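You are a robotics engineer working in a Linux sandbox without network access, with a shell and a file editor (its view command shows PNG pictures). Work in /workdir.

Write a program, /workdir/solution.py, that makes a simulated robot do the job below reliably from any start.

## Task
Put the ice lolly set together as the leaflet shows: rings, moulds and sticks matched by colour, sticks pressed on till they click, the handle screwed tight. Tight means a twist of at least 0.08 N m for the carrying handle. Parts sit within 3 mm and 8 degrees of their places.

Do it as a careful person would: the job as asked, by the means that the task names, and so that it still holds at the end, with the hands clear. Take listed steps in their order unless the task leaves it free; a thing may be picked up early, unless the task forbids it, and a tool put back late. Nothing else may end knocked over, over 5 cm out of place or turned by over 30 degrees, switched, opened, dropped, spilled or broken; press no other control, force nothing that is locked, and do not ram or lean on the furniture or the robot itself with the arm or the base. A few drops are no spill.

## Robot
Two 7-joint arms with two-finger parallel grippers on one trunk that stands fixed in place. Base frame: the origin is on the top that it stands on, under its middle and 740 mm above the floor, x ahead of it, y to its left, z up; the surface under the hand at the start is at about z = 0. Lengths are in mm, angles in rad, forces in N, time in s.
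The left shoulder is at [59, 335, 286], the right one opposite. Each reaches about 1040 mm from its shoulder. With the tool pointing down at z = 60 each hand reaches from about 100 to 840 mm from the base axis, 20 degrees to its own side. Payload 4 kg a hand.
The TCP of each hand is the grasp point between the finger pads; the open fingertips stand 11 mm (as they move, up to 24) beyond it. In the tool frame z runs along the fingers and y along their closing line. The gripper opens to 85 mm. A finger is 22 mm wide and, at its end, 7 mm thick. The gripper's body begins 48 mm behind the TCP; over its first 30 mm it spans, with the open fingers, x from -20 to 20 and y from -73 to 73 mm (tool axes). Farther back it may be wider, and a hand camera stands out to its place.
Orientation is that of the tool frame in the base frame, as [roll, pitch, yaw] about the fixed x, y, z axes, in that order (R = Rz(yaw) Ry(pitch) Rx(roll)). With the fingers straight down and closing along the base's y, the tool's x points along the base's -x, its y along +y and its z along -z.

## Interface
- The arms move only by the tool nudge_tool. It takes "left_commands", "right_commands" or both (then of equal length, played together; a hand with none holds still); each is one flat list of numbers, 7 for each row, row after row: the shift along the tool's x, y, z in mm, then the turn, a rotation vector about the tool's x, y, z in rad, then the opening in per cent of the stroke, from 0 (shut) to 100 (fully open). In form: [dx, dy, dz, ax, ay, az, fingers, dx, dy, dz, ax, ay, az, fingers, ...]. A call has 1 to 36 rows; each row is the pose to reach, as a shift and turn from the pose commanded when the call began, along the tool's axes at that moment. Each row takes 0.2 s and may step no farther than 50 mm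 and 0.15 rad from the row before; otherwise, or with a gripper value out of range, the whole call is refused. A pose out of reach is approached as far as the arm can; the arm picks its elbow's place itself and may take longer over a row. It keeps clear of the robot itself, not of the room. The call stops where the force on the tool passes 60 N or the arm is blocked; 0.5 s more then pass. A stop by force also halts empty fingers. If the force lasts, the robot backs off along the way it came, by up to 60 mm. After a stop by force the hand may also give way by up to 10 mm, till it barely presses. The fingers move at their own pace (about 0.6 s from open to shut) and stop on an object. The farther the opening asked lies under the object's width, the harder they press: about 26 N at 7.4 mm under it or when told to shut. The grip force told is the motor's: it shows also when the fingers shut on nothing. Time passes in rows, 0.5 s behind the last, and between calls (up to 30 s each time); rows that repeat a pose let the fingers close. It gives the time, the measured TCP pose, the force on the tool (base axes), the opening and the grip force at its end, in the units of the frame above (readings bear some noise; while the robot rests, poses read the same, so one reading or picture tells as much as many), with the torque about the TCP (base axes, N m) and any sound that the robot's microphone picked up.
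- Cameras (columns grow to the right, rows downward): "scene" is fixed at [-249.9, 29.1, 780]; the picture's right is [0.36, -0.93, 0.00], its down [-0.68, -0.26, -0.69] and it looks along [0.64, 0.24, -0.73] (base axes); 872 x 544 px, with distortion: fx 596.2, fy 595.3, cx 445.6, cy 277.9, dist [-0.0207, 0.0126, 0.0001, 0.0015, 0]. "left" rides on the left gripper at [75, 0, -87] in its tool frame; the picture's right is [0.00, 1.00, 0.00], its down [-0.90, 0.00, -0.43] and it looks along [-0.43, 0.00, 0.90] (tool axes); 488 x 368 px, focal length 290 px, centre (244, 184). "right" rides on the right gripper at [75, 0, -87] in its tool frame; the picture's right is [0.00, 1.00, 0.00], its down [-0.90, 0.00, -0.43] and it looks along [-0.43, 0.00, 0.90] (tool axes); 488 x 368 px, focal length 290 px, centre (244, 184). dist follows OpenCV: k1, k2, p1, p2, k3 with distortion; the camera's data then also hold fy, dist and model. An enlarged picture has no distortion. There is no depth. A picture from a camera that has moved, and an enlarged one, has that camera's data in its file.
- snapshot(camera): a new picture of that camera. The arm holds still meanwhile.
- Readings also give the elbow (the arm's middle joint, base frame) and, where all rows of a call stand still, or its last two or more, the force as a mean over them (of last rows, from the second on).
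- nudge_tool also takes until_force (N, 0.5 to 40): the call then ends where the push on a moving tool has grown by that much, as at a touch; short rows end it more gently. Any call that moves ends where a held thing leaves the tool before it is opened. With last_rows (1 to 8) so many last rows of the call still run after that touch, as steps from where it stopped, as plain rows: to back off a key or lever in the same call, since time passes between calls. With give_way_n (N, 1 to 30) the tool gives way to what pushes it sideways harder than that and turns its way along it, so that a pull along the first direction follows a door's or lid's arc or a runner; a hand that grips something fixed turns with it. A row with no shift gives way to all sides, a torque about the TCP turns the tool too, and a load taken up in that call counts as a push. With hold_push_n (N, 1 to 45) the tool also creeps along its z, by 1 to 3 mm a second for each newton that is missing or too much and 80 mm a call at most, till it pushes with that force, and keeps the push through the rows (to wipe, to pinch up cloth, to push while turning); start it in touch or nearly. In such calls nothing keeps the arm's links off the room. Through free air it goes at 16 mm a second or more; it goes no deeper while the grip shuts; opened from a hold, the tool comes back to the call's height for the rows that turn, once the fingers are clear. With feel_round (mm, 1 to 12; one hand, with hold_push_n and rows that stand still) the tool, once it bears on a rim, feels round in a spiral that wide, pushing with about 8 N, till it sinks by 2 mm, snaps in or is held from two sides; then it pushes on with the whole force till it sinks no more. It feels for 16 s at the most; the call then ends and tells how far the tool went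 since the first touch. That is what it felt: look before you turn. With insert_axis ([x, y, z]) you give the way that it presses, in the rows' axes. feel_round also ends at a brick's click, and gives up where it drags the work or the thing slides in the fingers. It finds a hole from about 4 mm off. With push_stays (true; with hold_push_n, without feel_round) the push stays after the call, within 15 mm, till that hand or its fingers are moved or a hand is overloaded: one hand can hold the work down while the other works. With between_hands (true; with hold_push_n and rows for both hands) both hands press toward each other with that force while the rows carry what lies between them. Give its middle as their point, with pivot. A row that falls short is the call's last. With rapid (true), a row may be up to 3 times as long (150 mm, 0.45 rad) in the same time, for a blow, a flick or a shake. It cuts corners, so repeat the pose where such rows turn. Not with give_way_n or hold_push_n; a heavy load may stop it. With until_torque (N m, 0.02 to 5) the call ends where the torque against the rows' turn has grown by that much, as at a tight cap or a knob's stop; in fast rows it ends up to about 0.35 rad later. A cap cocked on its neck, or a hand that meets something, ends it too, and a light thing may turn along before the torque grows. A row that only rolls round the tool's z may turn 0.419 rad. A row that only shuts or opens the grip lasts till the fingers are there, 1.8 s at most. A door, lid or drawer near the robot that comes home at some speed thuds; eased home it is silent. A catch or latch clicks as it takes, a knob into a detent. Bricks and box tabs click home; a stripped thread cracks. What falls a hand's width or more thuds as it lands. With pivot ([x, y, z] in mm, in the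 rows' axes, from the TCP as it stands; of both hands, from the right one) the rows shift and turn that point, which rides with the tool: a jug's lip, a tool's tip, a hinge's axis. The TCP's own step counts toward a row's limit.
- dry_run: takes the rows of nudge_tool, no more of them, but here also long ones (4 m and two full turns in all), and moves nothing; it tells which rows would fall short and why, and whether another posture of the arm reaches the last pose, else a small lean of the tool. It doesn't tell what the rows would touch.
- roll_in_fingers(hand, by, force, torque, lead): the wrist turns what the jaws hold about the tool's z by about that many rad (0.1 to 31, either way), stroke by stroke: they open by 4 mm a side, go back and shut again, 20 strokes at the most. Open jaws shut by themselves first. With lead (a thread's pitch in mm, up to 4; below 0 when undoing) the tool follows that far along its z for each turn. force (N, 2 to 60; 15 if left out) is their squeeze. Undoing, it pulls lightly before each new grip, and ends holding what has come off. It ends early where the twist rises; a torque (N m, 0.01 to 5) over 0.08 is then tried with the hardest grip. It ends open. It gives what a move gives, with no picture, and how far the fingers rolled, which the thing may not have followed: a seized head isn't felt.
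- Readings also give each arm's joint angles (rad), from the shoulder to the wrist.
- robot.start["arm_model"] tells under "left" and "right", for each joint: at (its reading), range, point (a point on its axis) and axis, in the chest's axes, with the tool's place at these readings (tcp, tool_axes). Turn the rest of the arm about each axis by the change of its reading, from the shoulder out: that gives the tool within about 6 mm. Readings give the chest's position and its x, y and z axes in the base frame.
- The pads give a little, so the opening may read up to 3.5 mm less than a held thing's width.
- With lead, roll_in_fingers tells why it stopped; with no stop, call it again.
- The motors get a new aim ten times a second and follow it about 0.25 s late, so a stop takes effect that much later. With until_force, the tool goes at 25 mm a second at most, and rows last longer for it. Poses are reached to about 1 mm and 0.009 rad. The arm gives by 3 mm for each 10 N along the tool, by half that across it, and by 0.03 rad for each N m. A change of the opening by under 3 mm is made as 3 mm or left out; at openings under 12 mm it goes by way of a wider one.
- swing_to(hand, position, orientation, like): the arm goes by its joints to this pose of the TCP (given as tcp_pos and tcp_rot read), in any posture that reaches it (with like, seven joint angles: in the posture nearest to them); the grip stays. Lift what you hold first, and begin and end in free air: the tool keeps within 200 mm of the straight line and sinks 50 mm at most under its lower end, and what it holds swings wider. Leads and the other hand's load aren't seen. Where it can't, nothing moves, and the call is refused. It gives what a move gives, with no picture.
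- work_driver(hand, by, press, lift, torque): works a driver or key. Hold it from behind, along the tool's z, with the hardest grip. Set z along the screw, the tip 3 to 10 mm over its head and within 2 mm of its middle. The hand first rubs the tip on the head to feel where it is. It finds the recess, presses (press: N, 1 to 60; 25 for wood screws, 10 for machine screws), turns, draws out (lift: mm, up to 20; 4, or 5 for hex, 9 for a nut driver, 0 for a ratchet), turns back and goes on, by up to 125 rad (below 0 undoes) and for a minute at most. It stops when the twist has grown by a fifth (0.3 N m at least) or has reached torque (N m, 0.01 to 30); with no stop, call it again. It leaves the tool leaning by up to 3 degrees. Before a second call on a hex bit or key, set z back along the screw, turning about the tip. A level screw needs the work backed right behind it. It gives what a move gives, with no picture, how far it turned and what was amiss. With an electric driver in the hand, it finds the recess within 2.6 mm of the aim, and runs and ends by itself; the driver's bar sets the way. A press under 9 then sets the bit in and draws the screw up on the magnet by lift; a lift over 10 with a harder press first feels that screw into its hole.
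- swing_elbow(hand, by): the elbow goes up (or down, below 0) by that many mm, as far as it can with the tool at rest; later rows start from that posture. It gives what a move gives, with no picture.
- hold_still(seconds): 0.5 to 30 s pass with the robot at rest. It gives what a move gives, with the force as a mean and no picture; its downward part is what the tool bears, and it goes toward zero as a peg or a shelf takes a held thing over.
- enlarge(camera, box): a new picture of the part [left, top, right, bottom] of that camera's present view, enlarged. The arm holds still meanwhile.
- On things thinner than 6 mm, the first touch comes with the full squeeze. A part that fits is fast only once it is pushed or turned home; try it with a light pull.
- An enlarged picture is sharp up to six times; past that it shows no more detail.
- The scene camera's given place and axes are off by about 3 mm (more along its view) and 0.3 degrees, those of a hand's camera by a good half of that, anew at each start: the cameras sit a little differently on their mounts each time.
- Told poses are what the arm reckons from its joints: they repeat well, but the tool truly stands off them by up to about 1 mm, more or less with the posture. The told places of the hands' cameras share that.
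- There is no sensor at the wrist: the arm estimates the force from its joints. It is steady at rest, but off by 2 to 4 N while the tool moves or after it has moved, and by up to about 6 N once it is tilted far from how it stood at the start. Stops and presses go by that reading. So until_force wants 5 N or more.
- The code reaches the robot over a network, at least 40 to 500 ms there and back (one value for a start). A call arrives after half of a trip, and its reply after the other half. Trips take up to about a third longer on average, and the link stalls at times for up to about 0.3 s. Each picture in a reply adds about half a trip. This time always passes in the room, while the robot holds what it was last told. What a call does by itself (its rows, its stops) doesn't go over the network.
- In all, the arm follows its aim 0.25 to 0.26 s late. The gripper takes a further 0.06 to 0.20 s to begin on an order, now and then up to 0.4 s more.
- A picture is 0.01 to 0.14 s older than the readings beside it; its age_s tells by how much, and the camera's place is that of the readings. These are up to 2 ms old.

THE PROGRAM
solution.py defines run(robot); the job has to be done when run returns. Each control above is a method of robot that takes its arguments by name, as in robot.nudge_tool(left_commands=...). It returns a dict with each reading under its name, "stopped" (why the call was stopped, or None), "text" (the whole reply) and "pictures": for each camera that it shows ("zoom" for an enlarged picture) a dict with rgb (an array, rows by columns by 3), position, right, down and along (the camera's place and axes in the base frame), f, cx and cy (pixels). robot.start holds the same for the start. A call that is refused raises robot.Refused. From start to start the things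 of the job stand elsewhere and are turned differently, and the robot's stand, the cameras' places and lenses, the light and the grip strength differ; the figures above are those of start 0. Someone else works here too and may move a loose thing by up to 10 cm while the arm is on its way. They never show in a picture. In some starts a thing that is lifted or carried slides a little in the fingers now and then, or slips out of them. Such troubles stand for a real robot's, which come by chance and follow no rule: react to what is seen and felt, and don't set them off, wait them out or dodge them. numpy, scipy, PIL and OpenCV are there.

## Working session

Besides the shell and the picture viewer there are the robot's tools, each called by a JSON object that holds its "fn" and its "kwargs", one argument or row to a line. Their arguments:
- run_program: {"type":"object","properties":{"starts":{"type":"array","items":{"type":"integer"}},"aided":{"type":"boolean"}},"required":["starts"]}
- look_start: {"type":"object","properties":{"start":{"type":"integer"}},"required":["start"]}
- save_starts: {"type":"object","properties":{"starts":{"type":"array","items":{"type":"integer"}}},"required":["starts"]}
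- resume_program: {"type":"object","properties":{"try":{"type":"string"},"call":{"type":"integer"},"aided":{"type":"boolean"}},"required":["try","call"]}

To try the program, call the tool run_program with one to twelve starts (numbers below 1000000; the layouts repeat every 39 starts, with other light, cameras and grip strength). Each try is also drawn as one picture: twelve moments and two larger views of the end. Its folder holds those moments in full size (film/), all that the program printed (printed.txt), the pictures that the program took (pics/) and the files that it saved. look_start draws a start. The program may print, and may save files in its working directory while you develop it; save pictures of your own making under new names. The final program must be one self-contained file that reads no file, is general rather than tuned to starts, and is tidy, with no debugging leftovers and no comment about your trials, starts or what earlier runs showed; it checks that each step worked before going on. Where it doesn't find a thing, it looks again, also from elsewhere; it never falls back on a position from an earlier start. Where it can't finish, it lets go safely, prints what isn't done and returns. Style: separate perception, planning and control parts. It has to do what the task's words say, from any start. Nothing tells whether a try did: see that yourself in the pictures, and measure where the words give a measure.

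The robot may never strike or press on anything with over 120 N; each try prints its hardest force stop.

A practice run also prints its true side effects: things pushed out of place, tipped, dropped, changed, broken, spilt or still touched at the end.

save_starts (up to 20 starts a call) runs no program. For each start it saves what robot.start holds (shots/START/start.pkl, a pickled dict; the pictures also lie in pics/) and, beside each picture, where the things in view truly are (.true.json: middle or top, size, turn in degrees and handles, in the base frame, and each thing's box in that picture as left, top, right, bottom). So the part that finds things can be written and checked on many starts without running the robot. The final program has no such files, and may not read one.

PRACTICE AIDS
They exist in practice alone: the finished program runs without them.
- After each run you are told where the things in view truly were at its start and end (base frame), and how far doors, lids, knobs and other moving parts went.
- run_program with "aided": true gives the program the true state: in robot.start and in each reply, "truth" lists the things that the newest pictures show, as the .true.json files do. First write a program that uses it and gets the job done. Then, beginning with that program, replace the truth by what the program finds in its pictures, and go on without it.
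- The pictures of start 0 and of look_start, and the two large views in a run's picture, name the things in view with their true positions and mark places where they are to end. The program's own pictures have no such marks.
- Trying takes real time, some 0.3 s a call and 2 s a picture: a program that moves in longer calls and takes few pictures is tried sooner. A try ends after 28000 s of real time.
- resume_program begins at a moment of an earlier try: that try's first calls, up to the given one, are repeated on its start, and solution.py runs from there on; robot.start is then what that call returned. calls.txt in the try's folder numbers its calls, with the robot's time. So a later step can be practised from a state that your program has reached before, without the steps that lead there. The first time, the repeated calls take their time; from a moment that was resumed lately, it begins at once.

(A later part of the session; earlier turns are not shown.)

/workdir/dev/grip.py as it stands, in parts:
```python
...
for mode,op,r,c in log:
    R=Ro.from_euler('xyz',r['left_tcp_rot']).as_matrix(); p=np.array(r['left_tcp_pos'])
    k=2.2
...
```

View /workdir/v/a.png

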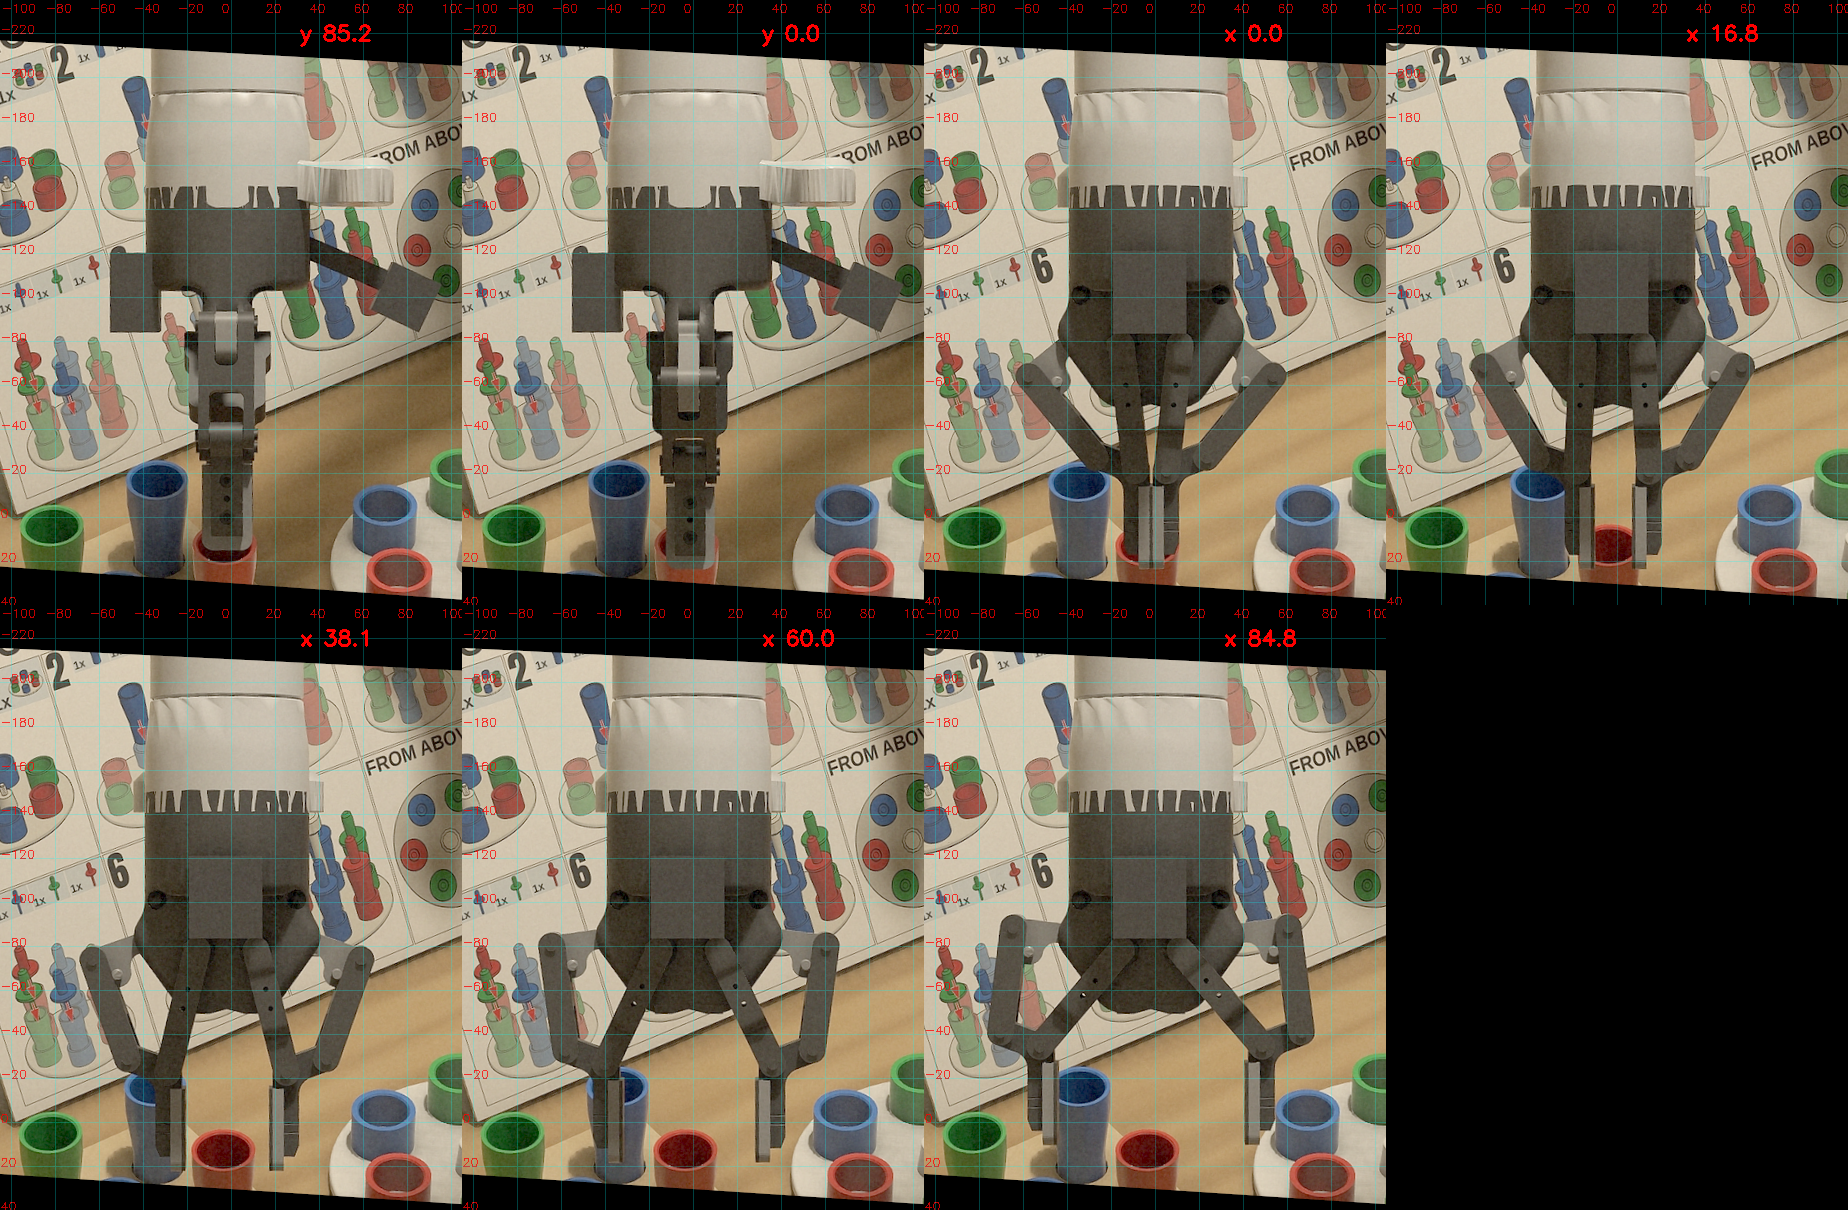

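```bash
cd /workdir; cat > dev/explib.py <<'E'
import numpy as np, pickle, time, os
from scipy.spatial.transform import Rotation as Ro
def proj(c,P):
    d=np.asarray(P,float)-c['position']; z=d@c['along']
    return np.array([c['cx']+c['f']*(d@c['right'])/z, c['cy']+c['f']*(d@c['down'])/z])
def down(yaw,tilt=0.):
    # tool x points along yaw; tilt>0 lifts the camera side
    x=np.array([np.cos(yaw),np.sin(yaw),0]); z=np.array([0,0,-1.]); y=np.cross(z,x)
    return np.c_[x,y,z]@Ro.from_rotvec([0,tilt,0]).as_matrix()
class X:
    def __init__(s,robot):
        s.r=robot; s.s=robot.start; s.op={h:s.s[h+'_grip_width']/.85 for h in('left','right')}; s.log=[]
        for h in s.op: s.op[h]=min(100,s.op[h]) if s.s[h+'_grasp_force']<5 else 0
    def pose(s,h): return np.array(s.s[h+'_tcp_pos']),Ro.from_euler('xyz',s.s[h+'_tcp_rot']).as_matrix()
    def rep(s,h,tag):
        r=s.s
        extra=[l for l in r['text'].split('\n') if not l.startswith(('left','right','chest','t:'))]
        print(tag,r['t'],r[h+'_tcp_pos'],r[h+'_tcp_rot'],'F',r[h+'_contact_force'],'M',r[h+'_moment'],'w',r[h+'_grip_width'],r[h+'_grasp_force'],'q',r[h+'_joint angles'],r['stopped'],extra)
    def swing(s,h,p,R,like=None):
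        kw={} if like is None else dict(like=list(map(float,like)))
        s.s=s.r.swing_to(hand=h,position=list(map(float,p)),orientation=list(map(float,Ro.from_matrix(R).as_euler('xyz'))),**kw)
        s.rep(h,'swing')
    def move(s,h,p,R=None,op=None,step=40,**kw):
        p0,R0=s.pose(h)
        if R is None: R=R0
        if op is not None: s.op[h]=op
        d=R0.T@(np.array(p,float)-p0); w=Ro.from_matrix(R0.T@R).as_rotvec()
        n=int(max(1,np.ceil(np.linalg.norm(d)/step),np.ceil(np.linalg.norm(w)/.14)))
        rows=[]
        for i in range(1,n+1): rows+=list(map(float,d*i/n))+list(map(float,w*i/n))+[s.op[h]]
        s.s=s.r.nudge_tool(**{h+'_commands':rows},**kw); s.rep(h,'move')
    def by(s,h,d,**kw): s.move(h,s.pose(h)[0]+d,**kw)
    def still(s,h,n,**kw):
        s.s=s.r.nudge_tool(**{h+'_commands':[0,0,0,0,0,0,s.op[h]]*n},**kw); s.rep(h,'still')
    def grip(s,h,op):
        s.op[h]=op; s.s=s.r.nudge_tool(**{h+'_commands':[0,0,0,0,0,0,op]}); s.rep(h,'grip')
    def zoom(s,P,half=73,tag=''):
        cam=s.r.start['pictures']['scene'] if 'scene' in s.r.start['pictures'] else s.cam
        u=proj(cam,P); hh=half*544/872
        z=s.r.enlarge(camera='scene',box=[int(u[0]-half),int(u[1]-hh),int(u[0]+half),int(u[1]+hh)])
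        s.log.append((tag,s.s,z['pictures']['zoom'],z.get('truth'))); return z
    def snap(s,c,tag=''):
        z=s.r.snapshot(camera=c); s.log.append((tag,s.s,z['pictures'][c],z.get('truth'))); return z
    def save(s): pickle.dump(s.log,open('log.pkl','wb'))
E
cat dev/explib.py > solution.py; cat >> solution.py <<'E'
def run(robot):
    x=X(robot); cam=robot.start['pictures']['scene']
    try:
        x.swing('right',[250,-150,400],down(np.pi))
        x.move('left',[480,560,330])
        x.zoom([265,287,30],tag='stand'); x.zoom([265,287,30],half=100,tag='stand')
        x.zoom([84,56,74],half=100,tag='handle')
        P=np.array([330,520,260.])
        v=P-cam['position']; v/=np.linalg.norm(v)
        z=np.array([0,0,-1.]); z-=v*(z@v); z/=np.linalg.norm(z)
        Rs=np.c_[-v,np.cross(z,-v),z]
        def show(h,tag,off):
            x.swing(h,P,Rs); x.zoom(P+z*off,half=130,tag=tag); x.snap(h,tag)
        # mould
        Rg=down(np.pi*0.75)
        x.move('left',[475,446,160],Rg,op=60); x.snap('left','pre')
        x.move('left',[475,446,88]); x.grip('left',0); x.by('left',[0,0,120])
        show('left','mould',40)
        # into the green/blue ring
        yaw=np.radians(-129)
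        for k in range(6): print(k,np.array([265,287])+60*np.array([np.cos(yaw+k*np.pi/3),np.sin(yaw+k*np.pi/3)]))
        x.swing('left',[475,446,200],Rg); x.move('left',[475,446,115]); x.move('left',[475,446,80],until_force=6,step=5)
        x.grip('left',60); x.by('left',[0,0,120])
        # stick
        Rg=down(np.pi*.75)
        x.swing('left',[320,300,250],Rg)
        x.move('left',[180,53,200],Rg,op=45); x.snap('left','pre')
        x.move('left',[180,53,103]); x.grip('left',0); x.by('left',[0,0,120]); x.move('left',[320,300,250])
        show('left','stick',40)
        x.swing('left',[320,300,250],Rg)
        x.move('left',[180,53,200],Rg); x.move('left',[180,53,160]); x.move('left',[180,53,95],until_force=6,step=5)
        x.grip('left',45); x.by('left',[0,0,150])
        Rg=down(np.pi*.25)
        x.move('left',[84,56,250],Rg,op=60); x.snap('left','pre')
        x.move('left',[84,56,143]); x.grip('left',0); x.by('left',[0,0,150]); x.move('left',[320,200,300])
        x.swing('left',P,Rs); x.zoom(P+z*60,half=170,tag='handle'); x.snap('left','handle')
        R2=Rs@Ro.from_rotvec([0,0.6,0]).as_matrix()
        x.move('left',P,R2); x.zoom(P+R2[:,2]*110,half=73,tag='handle')
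    finally: x.save()
E
```

```text
(no output)
```

{"fn": "run_program", "kwargs": {
  "starts": [5],
  "aided": true
}}

```text
start 5: the program ran to its end; ended at 71 s after 45 calls; force stops 0; side effects: lo handle is still touched; picture: runs/007_start5/film.png
truly, at the start (base frame, mm): lolly stand middle [265.0, 287.0, 22.0], turned -129.0 degrees; lolly mould middle [424.0, 395.0, 47.0], turned -135.0 degrees; lolly mould middle [345.0, 503.0, 39.0], turned 7.0 degrees; lolly mould middle [473.0, 346.0, 47.0], turned -135.0 degrees; lolly mould middle [309.0, 434.0, 39.0], turned 39.0 degrees; lolly mould middle [524.0, 397.0, 47.0], turned -135.0 degrees; lolly mould middle [475.0, 446.0, 47.0], turned -135.0 degrees; lolly stick middle [81.0, 152.0, 59.0], turned -135.0 degrees; lolly stick middle [180.0, 53.0, 59.0], turned -135.0 degrees; lolly stick middle [180.0, 152.0, 59.0], turned -135.0 degrees; lolly stick middle [320.0, 138.0, 23.0], turned 134.0 degrees; lolly stick middle [101.0, 220.0, 58.0], turned 50.0 degrees; lolly stick middle [131.0, 103.0, 59.0], turned -135.0 degrees; carrying handle middle [84.0, 56.0, 74.0], turned -135.0 degrees; lolly leaflet middle [500.0, 65.0, 133.0], turned -135.0 degrees; mould board middle [449.0, 421.0, 12.0], turned -135.0 degrees
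truly, at the end (base frame, mm): lolly stand middle [265.0, 287.0, 22.0], turned -129.0 degrees; lolly mould middle [424.0, 395.0, 47.0], turned -135.0 degrees; lolly mould middle [345.0, 503.0, 39.0], turned 7.0 degrees; lolly mould middle [473.0, 346.0, 47.0], turned -135.0 degrees; lolly mould middle [309.0, 434.0, 39.0], turned 39.0 degrees; lolly mould middle [524.0, 397.0, 47.0], turned -135.0 degrees; lolly mould middle [475.0, 446.0, 47.0], turned -135.0 degrees; lolly stick middle [81.0, 152.0, 59.0], turned -135.0 degrees; lolly stick middle [180.0, 53.0, 59.0], turned -141.0 degrees; lolly stick middle [180.0, 152.0, 59.0], turned -135.0 degrees; lolly stick middle [320.0, 138.0, 23.0], turned 134.0 degrees; lolly stick middle [101.0, 220.0, 58.0], turned 50.0 degrees; lolly stick middle [131.0, 103.0, 59.0], turned -135.0 degrees; carrying handle middle [340.0, 585.0, 235.0], turned -127.0 degrees; mould board middle [449.0, 421.0, 12.0], turned -135.0 degrees
.6] [-3.138, -0.002, 2.353] F [1.9, 2.9, 0.8] M [-0.45, 0.3, -0.01] w 16.4 26.9 q [-0.248, -0.028, -0.344, 2.084, -0.012, 1.086, -2.442] None []
move 49.0 [179.9, 52.0, 199.1] [3.141, 0.002, 2.362] F [-0.3, 0.4, 1.4] M [-0.14, -0.03, -0.02] w 16.0 26.7 q [-0.944, -0.773, -1.36, 2.08, -0.778, 1.346, -2.482] None []
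move 49.8 [180.7, 54.4, 160.5] [3.141, 0.002, 2.362] F [1.2, 1.6, 1.7] M [-0.33, 0.16, -0.12] w 16.0 27.2 q [-0.995, -0.763, -1.494, 2.155, -0.827, 1.206, -2.463] None []
move 53.3 [180.3, 52.8, 101.9] [3.141, 0.002, 2.362] F [1.4, 0.1, 1.9] M [-0.06, 0.24, -0.09] w 16.0 26.7 q [-1.127, -0.73, -1.782, 2.239, -0.918, 0.96, -2.443] stopped in row 14 (left hand): the force on the tool changed by as much as was asked; the commanded pose now lies on the row's line, as far along as the tool got ["stopped in row 14 (left hand): the force on the tool changed by as much as was asked; the commanded pose now lies on the row's line, as far along as the tool got"]
grip 54.3 [180.3, 52.8, 101.8] [3.141, 0.002, 2.36] F [1.6, -0.2, 1.1] M [-0.06, 0.23, -0.08] w 38.8 0.1 q [-1.127, -0.73, -1.782, 2.239, -0.918, 0.96, -2.442] None []
move 55.7 [180.2, 52.8, 251.8] [-3.141, 0.005, 2.363] F [-0.2, -0.3, 0.8] M [0.06, 0.01, -0.1] w 38.8 0.0 q [-0.824, -0.553, -1.382, 1.97, -0.564, 1.323, -2.738] None []
move 58.7 [83.9, 56.1, 249.9] [-3.142, -0.004, 0.782] F [0.1, 1.4, 0.4] M [-0.32, 0.05, -0.14] w 50.8 0.2 q [-0.3, -0.195, -1.541, 2.037, -0.215, 1.122, -1.929] None []
move 60.1 [83.6, 56.1, 142.6] [-3.138, -0.007, 0.784] F [1.4, 1.1, 2.1] M [-0.24, 0.21, -0.13] w 50.8 0.0 q [-0.784, -0.403, -1.934, 2.251, -0.52, 0.817, -1.587] None []
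grip 61.8 [83.5, 56.2, 142.9] [-3.14, -0.003, 0.784] F [1.3, 1.0, 1.7] M [-0.22, 0.22, -0.14] w 32.0 26.6 q [-0.78, -0.4, -1.93, 2.253, -0.52, 0.815, -1.587] None []
move 63.3 [84.0, 55.5, 293.4] [3.141, -0.005, 0.784] F [0.1, -0.7, 2.1] M [0.02, 0.09, -0.15] w 32.0 27.6 q [-0.04, -0.162, -1.309, 1.929, -0.161, 1.262, -2.002] None []
move 65.4 [320.6, 200.4, 298.9] [-3.14, -0.003, 0.786] F [1.3, -0.7, 2.6] M [-0.1, 0.0, -0.05] w 31.6 26.3 q [-0.138, -0.002, -0.592, 1.89, 0.003, 1.253, -1.241] None []
swing 68.5 [330.2, 520.2, 259.5] [3.14, -0.625, 1.403] F [2.4, -1.6, -0.6] M [0.09, 0.39, 0.15] w 31.2 26.1 q [-0.387, -0.005, -0.33, 2.248, 0.799, 0.916, -1.854] None []
move 70.6 [330.3, 519.6, 260.9] [-3.128, -1.232, 1.384] F [2.1, 0.1, -0.3] M [-0.26, 0.17, 0.15] w 31.2 25.9 q [0.211, 0.438, -0.26, 2.489, 1.258, 1.403, -2.946] None []
```

```bash
cd /workdir; cut -c1-170 runs/007_start5/printed.txt | head -26; cat > dev/prof.py <<'E'
import pickle,glob,cv2,numpy as np
from scipy.spatial.transform import Rotation as Ro
log=pickle.load(open('runs/007_start5/log.pkl','rb'))
for i,(tag,r,c,tr) in enumerate(log): print(i,tag,c['f'],c['rgb'].shape)
def rect(c,p,ax,az,ar,zr,k,step=5):
    a,b=np.meshgrid(np.arange(-ar,ar,1/k),np.arange(zr[0],zr[1],1/k))
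    P=p+a[...,None]*ax+b[...,None]*az
    d=P-c['position']; z=d@c['along']
    u=c['cx']+c['f']*(d@c['right'])/z-.5; v=c['cy']+c['f']*(d@c['down'])/z-.5
    im=cv2.remap(c['rgb'][:,:,::-1].copy(),u.astype('f4'),v.astype('f4'),cv2.INTER_CUBIC)
    im=(255*(im/255.)**0.65).astype('u1')
    ov=im.copy()
    for x in range(-100,101,10):
        cv2.line(ov,(int((x+ar)*k),0),(int((x+ar)*k),1999),(255,255,0),1); cv2.putText(im,str(x),(int((x+ar)*k)-10,12),0,.5,(0,0,0))
    for x in range(-220,241,10):
        cv2.line(ov,(0,int((x-zr[0])*k)),(999,int((x-zr[0])*k)),(255,255,0),1); cv2.putText(im,str(x),(0,int((x-zr[0])*k)),0,.5,(0,0,0))
    return cv2.addWeighted(im,.8,ov,.2,0)
out=[]
for i,(tag,r,c,tr) in enumerate(log):
    if c['rgb'].shape[1]==872 and i>2 and len(out)<3:
        R=Ro.from_euler('xyz',r['left_tcp_rot']).as_matrix(); p=np.array(r['left_tcp_pos'])
        out.append(rect(c,p,R[:,1],R[:,2],35,(-10,145),8))
cv2.imwrite('v/a.png',np.hstack(out))
hs=[cv2.resize(c['rgb'][:,:,::-1],(610,460)) for tag,r,c,tr in log if c['rgb'].shape[1]==488]
cv2.imwrite('v/b.png',np.vstack([np.hstack(hs[0::2]),np.hstack(hs[1::2])]))
cv2.imwrite('v/c.png',np.hstack([log[0][2]['rgb'][:,:,::-1],log[-1][2]['rgb'][:,:,::-1]]))
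E
python3 dev/prof.py
```

```text
swing 2.2 [250.3, -150.6, 400.0] [3.14, 0.004, 3.142] F [1.0, 0.1, 0.6] M [-0.1, 0.17, 0.06] w 85.2 0.0 q [1.086, -0.143, 0.274, 1.686, 0.04, 1.588, 2.328] None []
move 4.4 [479.7, 560.2, 330.2] [3.14, 0.0, 3.138] F [1.2, 0.6, -0.6] M [-0.16, 0.29, -0.02] w 85.2 0.0 q [-0.278, 0.41, 0.361, 1.281, -0.14, 1.473, -2.515] None []
move 7.5 [475.3, 446.5, 159.4] [-3.14, -0.002, 2.354] F [1.1, 0.3, 1.4] M [-0.21, 0.11, -0.12] w 51.2 0.1 q [-0.168, 0.456, 0.152, 1.787, -0.084, 0.909, -1.998] None []
move 8.7 [474.7, 446.1, 88.1] [-3.138, -0.002, 2.356] F [-0.5, 1.4, 1.8] M [-0.22, -0.17, -0.11] w 51.2 0.0 q [-0.195, 0.578, 0.117, 1.868, -0.099, 0.707, -1.986] None []
grip 9.9 [474.6, 446.1, 88.4] [-3.138, -0.002, 2.356] F [-0.3, 1.4, 2.0] M [-0.21, -0.16, -0.1] w 36.4 26.9 q [-0.195, 0.576, 0.117, 1.869, -0.099, 0.705, -1.986] None []
move 11.2 [474.9, 445.4, 209.4] [-3.14, -0.002, 2.355] F [1.5, 2.8, 2.3] M [-0.53, 0.23, -0.11] w 36.4 26.5 q [-0.157, 0.386, 0.162, 1.71, -0.07, 1.052, -2.014] None []
swing 14.4 [329.9, 519.6, 260.1] [-3.14, -0.625, 1.4] F [1.4, 1.2, 0.8] M [-0.36, 0.35, -0.1] w 36.4 26.6 q [-0.086, -0.014, -0.033, 2.255, 0.798, 0.922, -1.854] None []
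0 [227.24077654 240.37124231]
1 [286.50207697 230.98517441]
2 [324.26130044 277.6139321 ]
3 [302.75922346 333.62875769]
4 [243.49792303 343.01482559]
5 [205.73869956 296.3860679 ]
swing 17.6 [475.0, 446.4, 200.1] [-3.138, 0.002, 2.356] F [0.1, 0.1, 0.9] M [-0.17, 0.17, -0.04] w 36.4 26.7 q [-0.522, 0.426, -0.342, 1.71, 0.157, 1.033, -2.229] None []
move 18.8 [475.1, 445.5, 114.7] [-3.138, 0.002, 2.355] F [2.0, -0.3, 0.5] M [-0.09, 0.25, -0.05] w 36.4 26.6 q [-0.489, 0.553, -0.304, 1.831, 0.218, 0.792, -2.283] None [
move 20.9 [475.4, 446.1, 88.6] [-3.138, 0.002, 2.355] F [1.5, -2.0, 1.5] M [0.11, 0.29, -0.07] w 36.4 27.1 q [-0.469, 0.6, -0.278, 1.857, 0.23, 0.719, -2.292] stopped in 
grip 21.9 [475.4, 446.1, 88.5] [-3.136, 0.002, 2.356] F [1.7, -1.9, 1.0] M [0.14, 0.29, -0.08] w 51.2 0.1 q [-0.469, 0.6, -0.278, 1.857, 0.23, 0.719, -2.292] None []
move 23.1 [474.4, 445.8, 209.2] [3.14, 0.002, 2.356] F [0.4, -0.4, 0.9] M [-0.04, 0.2, -0.15] w 51.2 0.1 q [-0.513, 0.408, -0.33, 1.702, 0.148, 1.052, -2.222] None []
swing 25.1 [320.1, 299.4, 250.2] [3.14, -0.002, 2.354] F [2.9, 1.5, 2.5] M [-0.23, 0.33, -0.18] w 51.2 0.0 q [-0.176, -0.031, -0.281, 2.086, -0.007, 1.086, -2.456] None [
move 30.5 [180.0, 53.3, 200.4] [-3.14, 0.002, 2.358] F [-0.5, 0.1, 1.3] M [-0.06, -0.1, -0.1] w 38.4 0.2 q [-0.948, -0.785, -1.342, 2.08, -0.784, 1.363, -2.461] None []
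move 31.9 [180.7, 53.6, 102.5] [-3.138, 0.0, 2.356] F [1.0, 1.2, 0.0] M [-0.22, 0.08, -0.1] w 38.4 0.2 q [-1.127, -0.74, -1.766, 2.239, -0.929, 0.977, -2.421] None []
grip 33.1 [180.7, 53.6, 102.6] [-3.138, 0.004, 2.356] F [0.5, 1.6, 0.5] M [-0.31, 0.05, -0.09] w 16.4 27.0 q [-1.126, -0.738, -1.765, 2.241, -0.929, 0.976, -2.419] None [
move 34.4 [180.1, 52.8, 222.5] [-3.14, 0.004, 2.358] F [2.5, -0.4, 0.4] M [-0.02, 0.33, -0.15] w 16.4 27.0 q [-0.878, -0.588, -1.44, 2.035, -0.62, 1.257, -2.677] None []
move 36.7 [320.2, 300.2, 250.7] [-3.14, 0.004, 2.356] F [1.0, 1.6, -2.1] M [-0.28, 0.11, -0.12] w 16.4 27.1 q [-1.257, -0.059, -1.271, 2.068, -0.068, 1.091, -2.34] None [
swing 40.2 [330.3, 520.2, 260.6] [3.14, -0.627, 1.403] F [1.1, 0.7, 1.5] M [-0.32, 0.16, -0.19] w 16.4 26.9 q [-0.62, -0.002, -0.559, 2.241, 0.801, 0.916, -1.852] None []
swing 43.9 [320.3, 299.9, 249.6] [-3.138, -0.002, 2.353] F [1.9, 2.9, 0.8] M [-0.45, 0.3, -0.01] w 16.4 26.9 q [-0.248, -0.028, -0.344, 2.084, -0.012, 1.086, -2.442] None
0 stand 4355.2 (545, 872, 3)
1 stand 3169.9 (545, 872, 3)
2 handle 3169.9 (545, 872, 3)
3 pre 290.0 (368, 488, 3)
4 mould 2441.6 (545, 872, 3)
5 mould 290.0 (368, 488, 3)
6 pre 290.0 (368, 488, 3)
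7 stick 2441.6 (545, 872, 3)
8 stick 290.0 (368, 488, 3)
9 pre 290.0 (368, 488, 3)
10 handle 1865.4 (545, 872, 3)
11 handle 290.0 (368, 488, 3)
12 handle 4341.2 (545, 872, 3)
```

View /workdir/v/a.png

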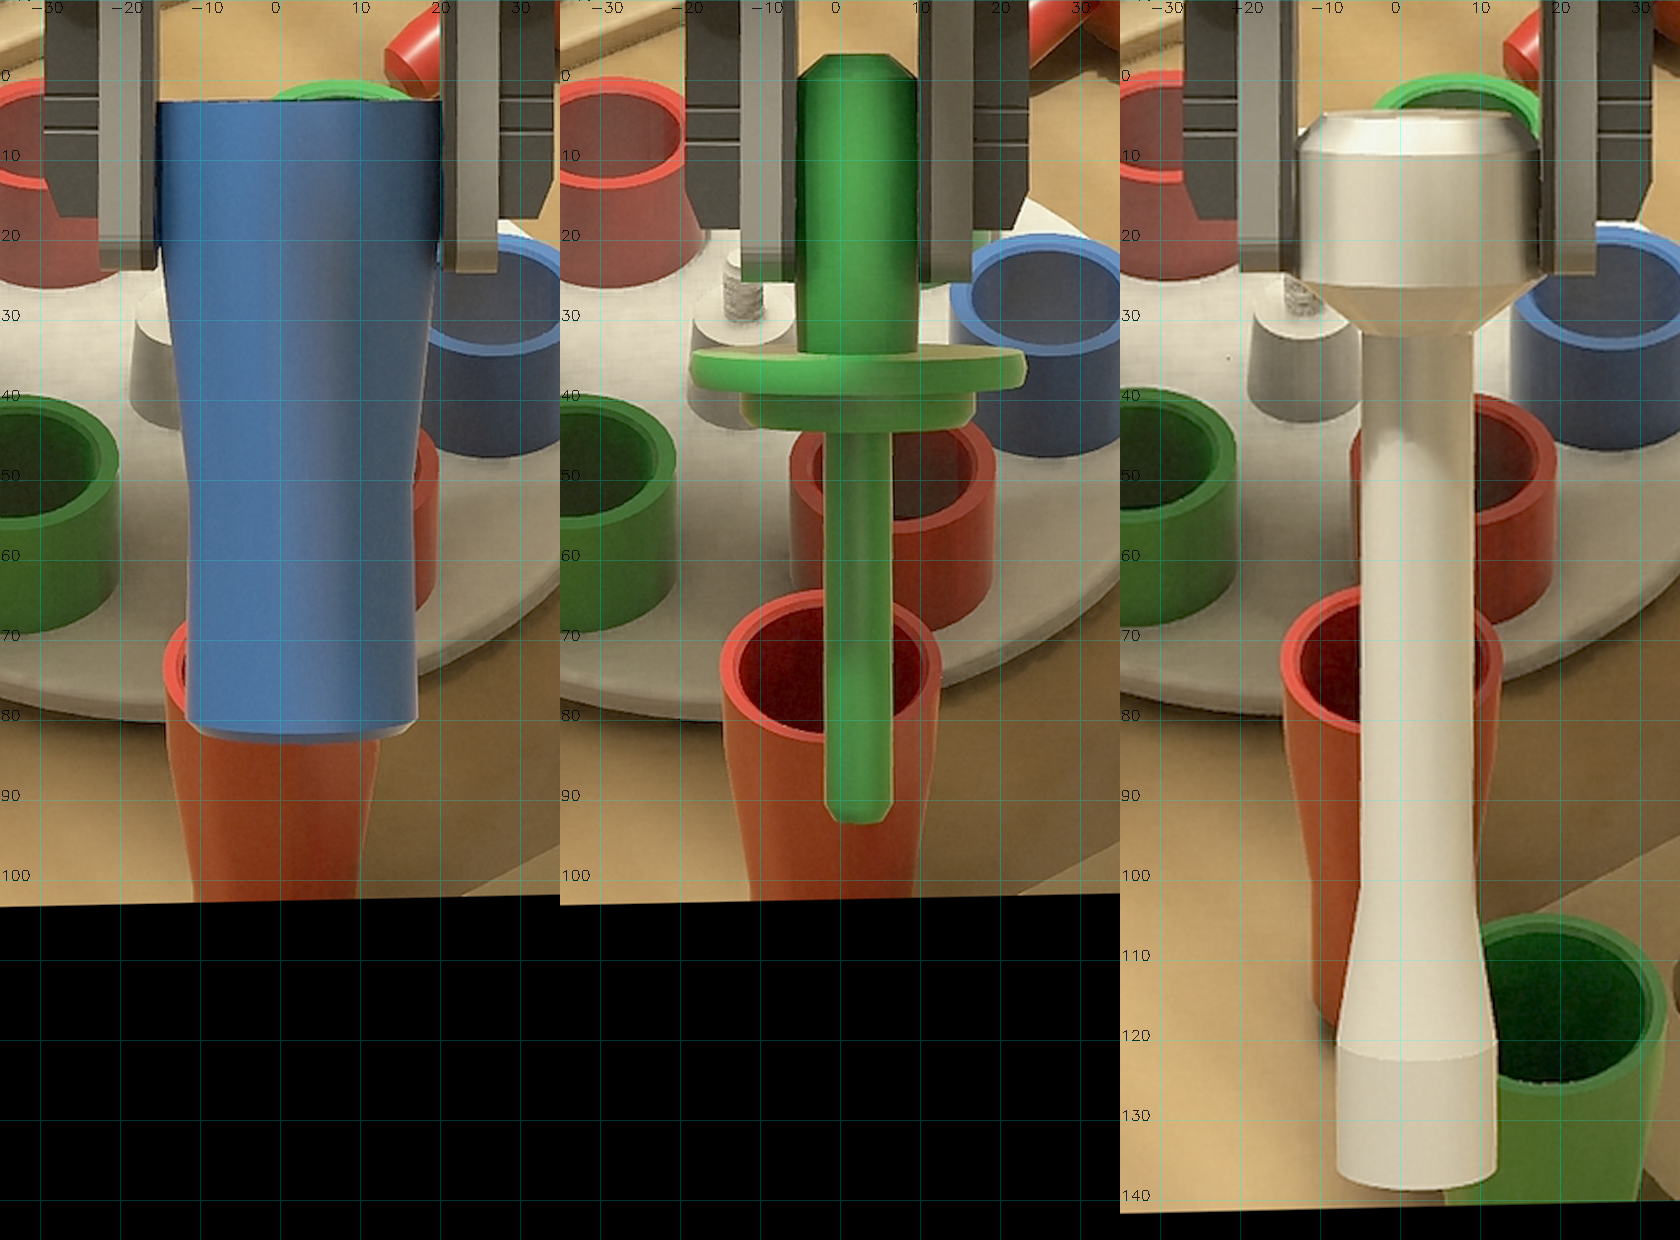

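View /workdir/v/b.png

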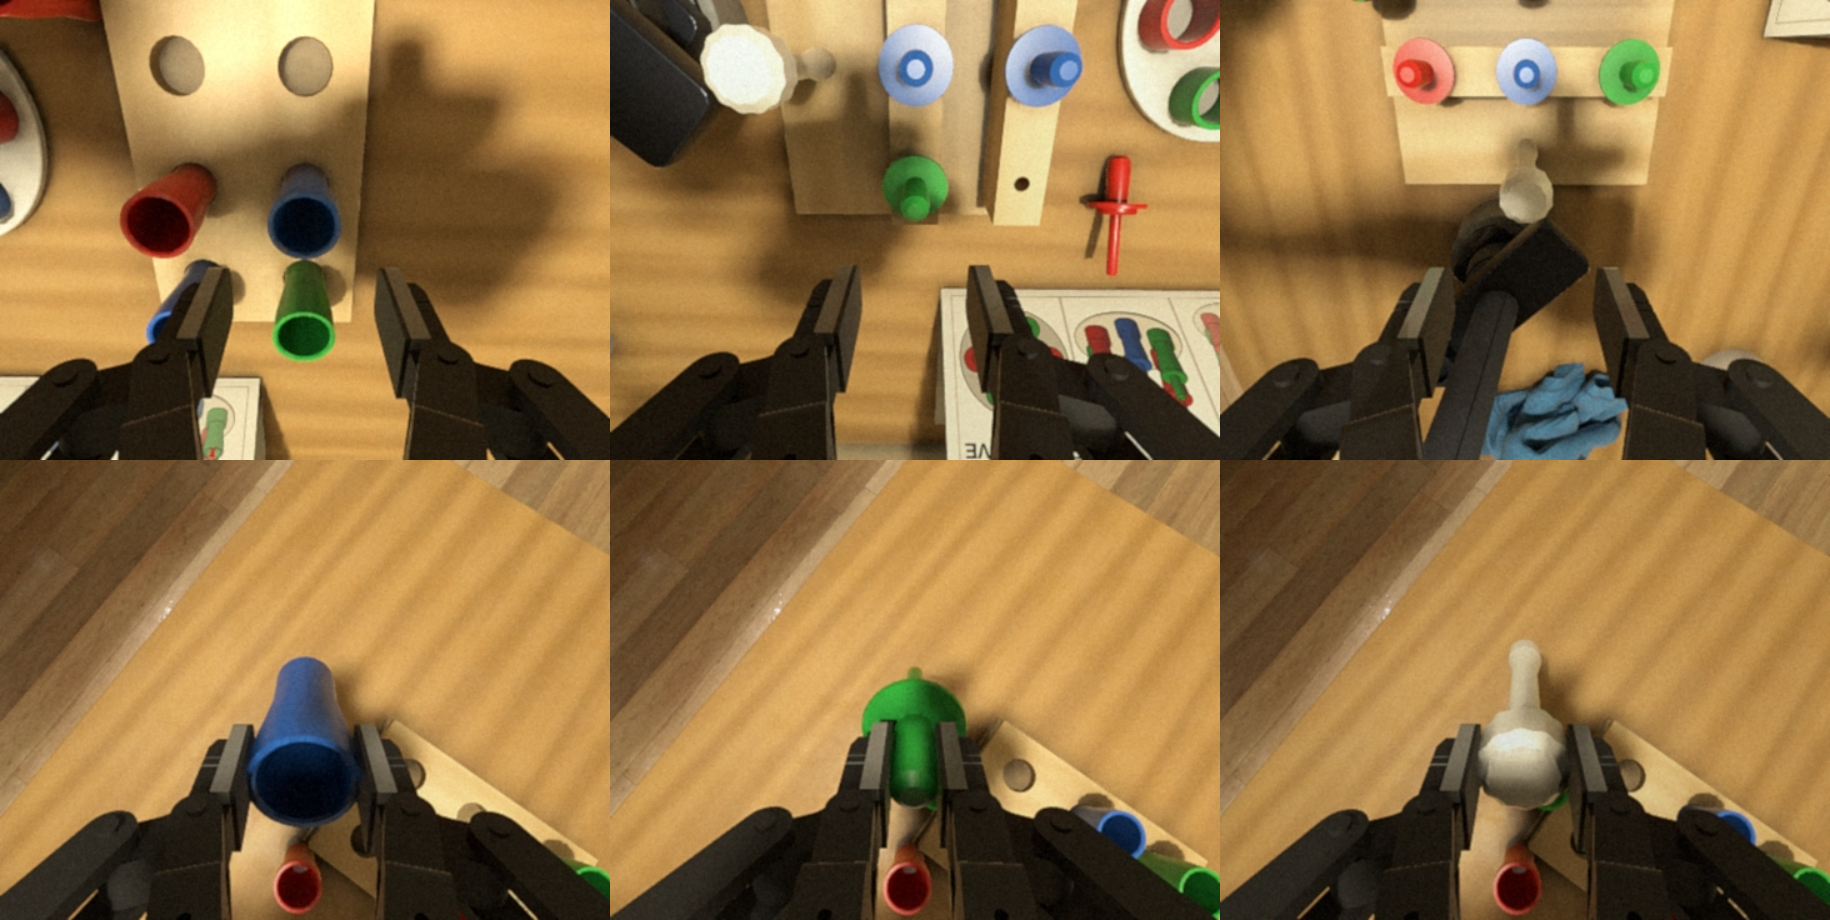

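View /workdir/v/c.png

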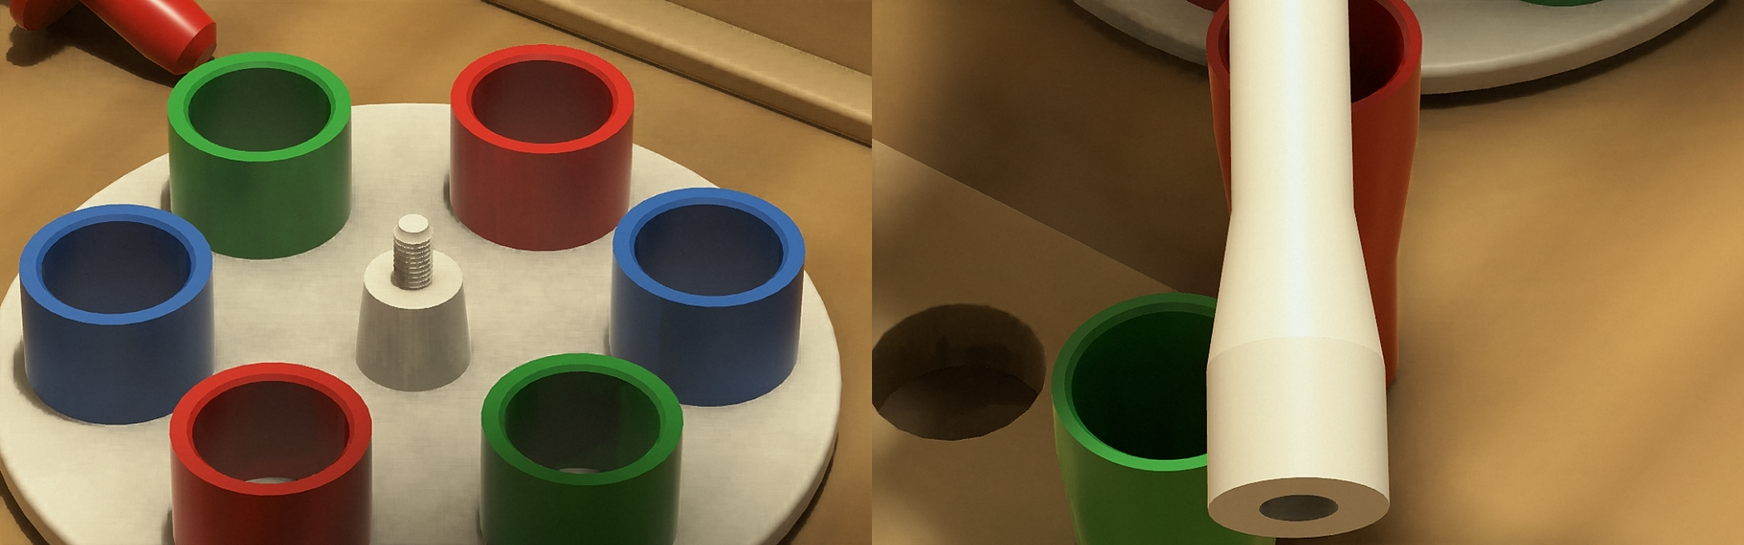

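```bash
cd /workdir; cat dev/explib.py > solution.py; cat >> solution.py <<'E'
def run(robot):
    x=X(robot); cam=robot.start['pictures']['scene']
    def tr(z,name,near):
        t=min((t for t in z['truth'] if t['name']==name),key=lambda t:np.linalg.norm(np.array(t['centre'][:2])-near[:2])); print('   TRUE',t['name'],t['centre'],t['yaw'],t['tilt'])
    try:
        x.swing('right',[250,-150,400],down(np.pi))
        C=np.array([361,275.]); yaw=np.radians(-140)
        ring=[C+60*np.array([np.cos(yaw+k*np.pi/3),np.sin(yaw+k*np.pi/3)]) for k in range(6)]
        Rg=down(np.pi*0.75)
        # blue mould -> ring 2
        x.move('left',[545,446,200],Rg,op=60)
        x.move('left',[545,446,88]); x.grip('left',0); x.by('left',[0,0,100])
        T=ring[2]; Rt=down(yaw+2*np.pi/3+np.pi)
        x.swing('left',[*T,190],Rt)
        for off in (4,2.5,1.5,0):
            print('OFF',off)
            x.move('left',[T[0]+off,T[1],120]); x.move('left',[T[0]+off,T[1],120])
            x.move('left',[T[0]+off,T[1],80],until_force=6,step=4)
            z=x.zoom([*T,60],half=110); tr(z,'lolly stand',C); tr(z,'lolly mould',T)
            if off: x.by('left',[0,0,30])
        x.grip('left',55); x.by('left',[0,0,120])
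        z=x.zoom([*T,60],half=110); tr(z,'lolly stand',C); tr(z,'lolly mould',T)
        # stick
        x.swing('left',[202,102,220],Rg); x.grip('left',45)
        x.move('left',[202,102,100]); x.grip('left',0); x.by('left',[0,0,120])
        x.swing('left',[*T,220],Rt); x.move('left',[*T,140]); x.move('left',[*T,140])
        x.move('left',[*T,110],until_force=6,step=3)
        z=x.zoom([*T,80],half=110); tr(z,'lolly stick',T)
        for i in range(8): x.by('left',[0,0,-1.5 - i*0])
        z=x.zoom([*T,80],half=110); tr(z,'lolly stick',T)
        x.grip('left',45); x.by('left',[0,0,100])
        z=x.zoom([*T,80],half=110); tr(z,'lolly stick',T)
        # handle
        Rg=down(np.pi*.25)
        x.swing('left',[155,56,250],Rg); x.grip('left',60)
        x.move('left',[155,56,143]); x.grip('left',0); x.by('left',[0,0,150])
        x.swing('left',[*C,290],down(np.pi*.75)); x.move('left',[*C,190]); x.move('left',[*C,190])
        x.move('left',[*C,150],until_force=6,step=3)
        z=x.zoom([*C,90],half=140); tr(z,'carrying handle',C)
        x.grip('left',60)
        z=x.zoom([*C,90],half=140); tr(z,'carrying handle',C)
        x.still('left',10)
        z=x.zoom([*C,90],half=140); tr(z,'carrying handle',C)
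    finally: x.save()
E
sed -i "s/'q',r\[h+'_joint angles'\],r\['stopped'\],extra/[e[:230] for e in extra]/" solution.py dev/explib.py
```

```text
(no output)
```

{"fn": "run_program", "kwargs": {
  "starts": [37],
  "aided": true
}}

```text
start 37: the program ran to its end; ended at 89 s after 64 calls; force stops 0; side effects: none; picture: runs/008_start37/film.png
truly, at the start (base frame, mm): lolly stand middle [361.0, 275.0, 22.0], turned -140.0 degrees; lolly mould middle [494.0, 395.0, 47.0], turned -135.0 degrees; lolly mould middle [496.0, 496.0, 47.0], turned -135.0 degrees; lolly mould middle [544.0, 346.0, 47.0], turned -135.0 degrees; lolly mould middle [422.0, 511.0, 39.0], turned 104.0 degrees; lolly mould middle [595.0, 397.0, 47.0], turned -135.0 degrees; lolly mould middle [545.0, 446.0, 47.0], turned -135.0 degrees; lolly stick middle [152.0, 152.0, 59.0], turned -135.0 degrees; lolly stick middle [251.0, 53.0, 59.0], turned -135.0 degrees; lolly stick middle [251.0, 152.0, 59.0], turned -135.0 degrees; lolly stick middle [452.0, 175.0, 23.0], turned 140.0 degrees; lolly stick middle [174.0, 284.0, 23.0], turned -144.0 degrees; lolly stick middle [202.0, 102.0, 59.0], turned -135.0 degrees; carrying handle middle [155.0, 56.0, 74.0], turned -135.0 degrees; lolly leaflet middle [543.0, 86.0, 133.0], turned -131.0 degrees; stick board middle [202.0, 102.0, 30.0], turned -135.0 degrees
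truly, at the end (base frame, mm): lolly stand middle [361.0, 275.0, 22.0], turned -140.0 degrees; lolly mould middle [494.0, 395.0, 47.0], turned -135.0 degrees; lolly mould middle [496.0, 496.0, 47.0], turned -135.0 degrees; lolly mould middle [544.0, 346.0, 47.0], turned -135.0 degrees; lolly mould middle [422.0, 511.0, 39.0], turned 104.0 degrees; lolly mould middle [595.0, 397.0, 47.0], turned -135.0 degrees; lolly mould middle [418.0, 254.0, 49.0], turned -110.0 degrees; lolly stick middle [152.0, 152.0, 59.0], turned -135.0 degrees; lolly stick middle [251.0, 53.0, 59.0], turned -135.0 degrees; lolly stick middle [251.0, 152.0, 59.0], turned -135.0 degrees; lolly stick middle [452.0, 175.0, 23.0], turned 140.0 degrees; lolly stick middle [174.0, 284.0, 23.0], turned -144.0 degrees; lolly stick middle [418.0, 254.0, 82.0], turned -110.0 degrees; carrying handle middle [146.0, 45.0, 75.0], turned -127.0 degrees; stick board middle [202.0, 102.0, 30.0], turned -135.0 degrees; mould board middle [520.0, 421.0, 12.0], turned -135.0 degrees
F [-1.3, 0.2, 8.3] M [-0.09, 0.04, 0.04] w 16.4 30.9 []
move 56.6 [418.2, 254.0, 123.5] [3.14, 0.003, 2.789] F [-1.0, 0.1, 10.4] M [-0.09, 0.01, 0.04] w 16.4 30.6 []
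move 57.5 [418.2, 254.0, 123.5] [3.14, 0.003, 2.789] F [-1.4, 0.1, 15.1] M [-0.09, 0.07, 0.03] w 16.4 30.4 []
move 58.4 [418.9, 254.1, 123.5] [3.14, 0.003, 2.789] F [-1.6, 0.8, 17.2] M [-0.2, 0.07, 0.02] w 16.4 31.1 []
move 59.2 [419.8, 254.1, 123.3] [3.14, 0.007, 2.791] F [-2.0, 0.0, 21.8] M [-0.1, 0.06, 0.01] w 16.4 31.5 []
move 60.1 [420.1, 253.7, 123.2] [-3.142, 0.007, 2.791] F [-0.4, 0.6, 25.1] M [0.0, 0.19, 0.02] w 16.4 30.9 []
move 61.0 [420.5, 254.1, 123.2] [-3.14, 0.009, 2.791] F [-0.5, 0.1, 27.1] M [-0.05, 0.22, 0.02] w 16.4 31.0 []
   TRUE lolly stick [419.0, 255.0, 81.0] -110.0 1
grip 63.4 [420.5, 253.9, 123.7] [-3.14, 0.009, 2.793] F [1.7, 0.2, -0.6] M [-0.11, 0.27, -0.07] w 38.8 0.0 []
move 64.7 [418.1, 254.4, 211.7] [-3.138, 0.002, 2.793] F [1.2, -0.4, 0.2] M [-0.02, 0.15, -0.04] w 38.8 0.0 []
   TRUE lolly stick [418.0, 254.0, 82.0] -110.0 0
swing 70.0 [154.5, 56.1, 249.7] [-3.141, 0.0, 0.782] F [0.9, 0.9, 0.3] M [-0.13, 0.11, -0.12] w 38.8 0.1 []
grip 71.5 [154.7, 56.2, 249.7] [-3.141, 0.0, 0.784] F [0.9, 0.8, 0.3] M [-0.11, 0.11, -0.11] w 50.8 0.1 []
move 72.7 [156.0, 55.7, 143.5] [-3.14, 0.0, 0.782] F [0.2, 0.6, -0.7] M [-0.09, -0.02, -0.01] w 50.8 0.0 []
grip 74.4 [155.8, 55.7, 143.6] [-3.141, 0.0, 0.784] F [0.6, 0.7, -0.7] M [-0.1, 0.01, 0.0] w 0.0 21.0 []
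move 75.5 [155.0, 55.7, 219.1] [3.14, 0.0, 0.784] F [0.9, 1.2, 0.0] M [-0.21, 0.02, -0.03] w 0.0 23.4 ['stopped in row 3 (left hand): the held thing left the tool; the commanded pose is now the measured one']
swing 78.8 [361.1, 275.2, 290.1] [-3.138, 0.0, 2.356] F [-0.3, -1.7, 0.9] M [0.21, -0.08, -0.09] w 0.0 23.4 []
move 80.1 [361.1, 275.0, 189.4] [-3.135, -0.003, 2.354] F [1.3, -1.0, 1.0] M [0.16, 0.18, -0.06] w 0.0 23.3 []
move 80.9 [361.4, 274.8, 191.0] [-3.138, -0.002, 2.356] F [0.1, -0.5, -0.5] M [0.11, 0.04, -0.05] w 0.0 23.3 []
move 84.4 [360.3, 275.3, 148.9] [-3.138, -0.002, 2.356] F [1.8, 2.2, -0.4] M [-0.43, 0.42, 0.0] w 0.0 23.3 []
   TRUE carrying handle [146.0, 45.0, 75.0] -127.0 13
grip 86.0 [360.4, 275.1, 149.2] [-3.138, -0.002, 2.356] F [1.7, 2.2, -0.4] M [-0.43, 0.41, 0.0] w 50.8 0.2 []
   TRUE carrying handle [146.0, 45.0, 75.0] -127.0 13
still 88.9 [360.4, 275.1, 149.2] [-3.138, -0.002, 2.356] F [1.7, 2.2, -0.3] M [-0.43, 0.42, 0.0] w 50.8 0.2 []
   TRUE carrying handle [146.0, 45.0, 75.0] -127.0 13
```

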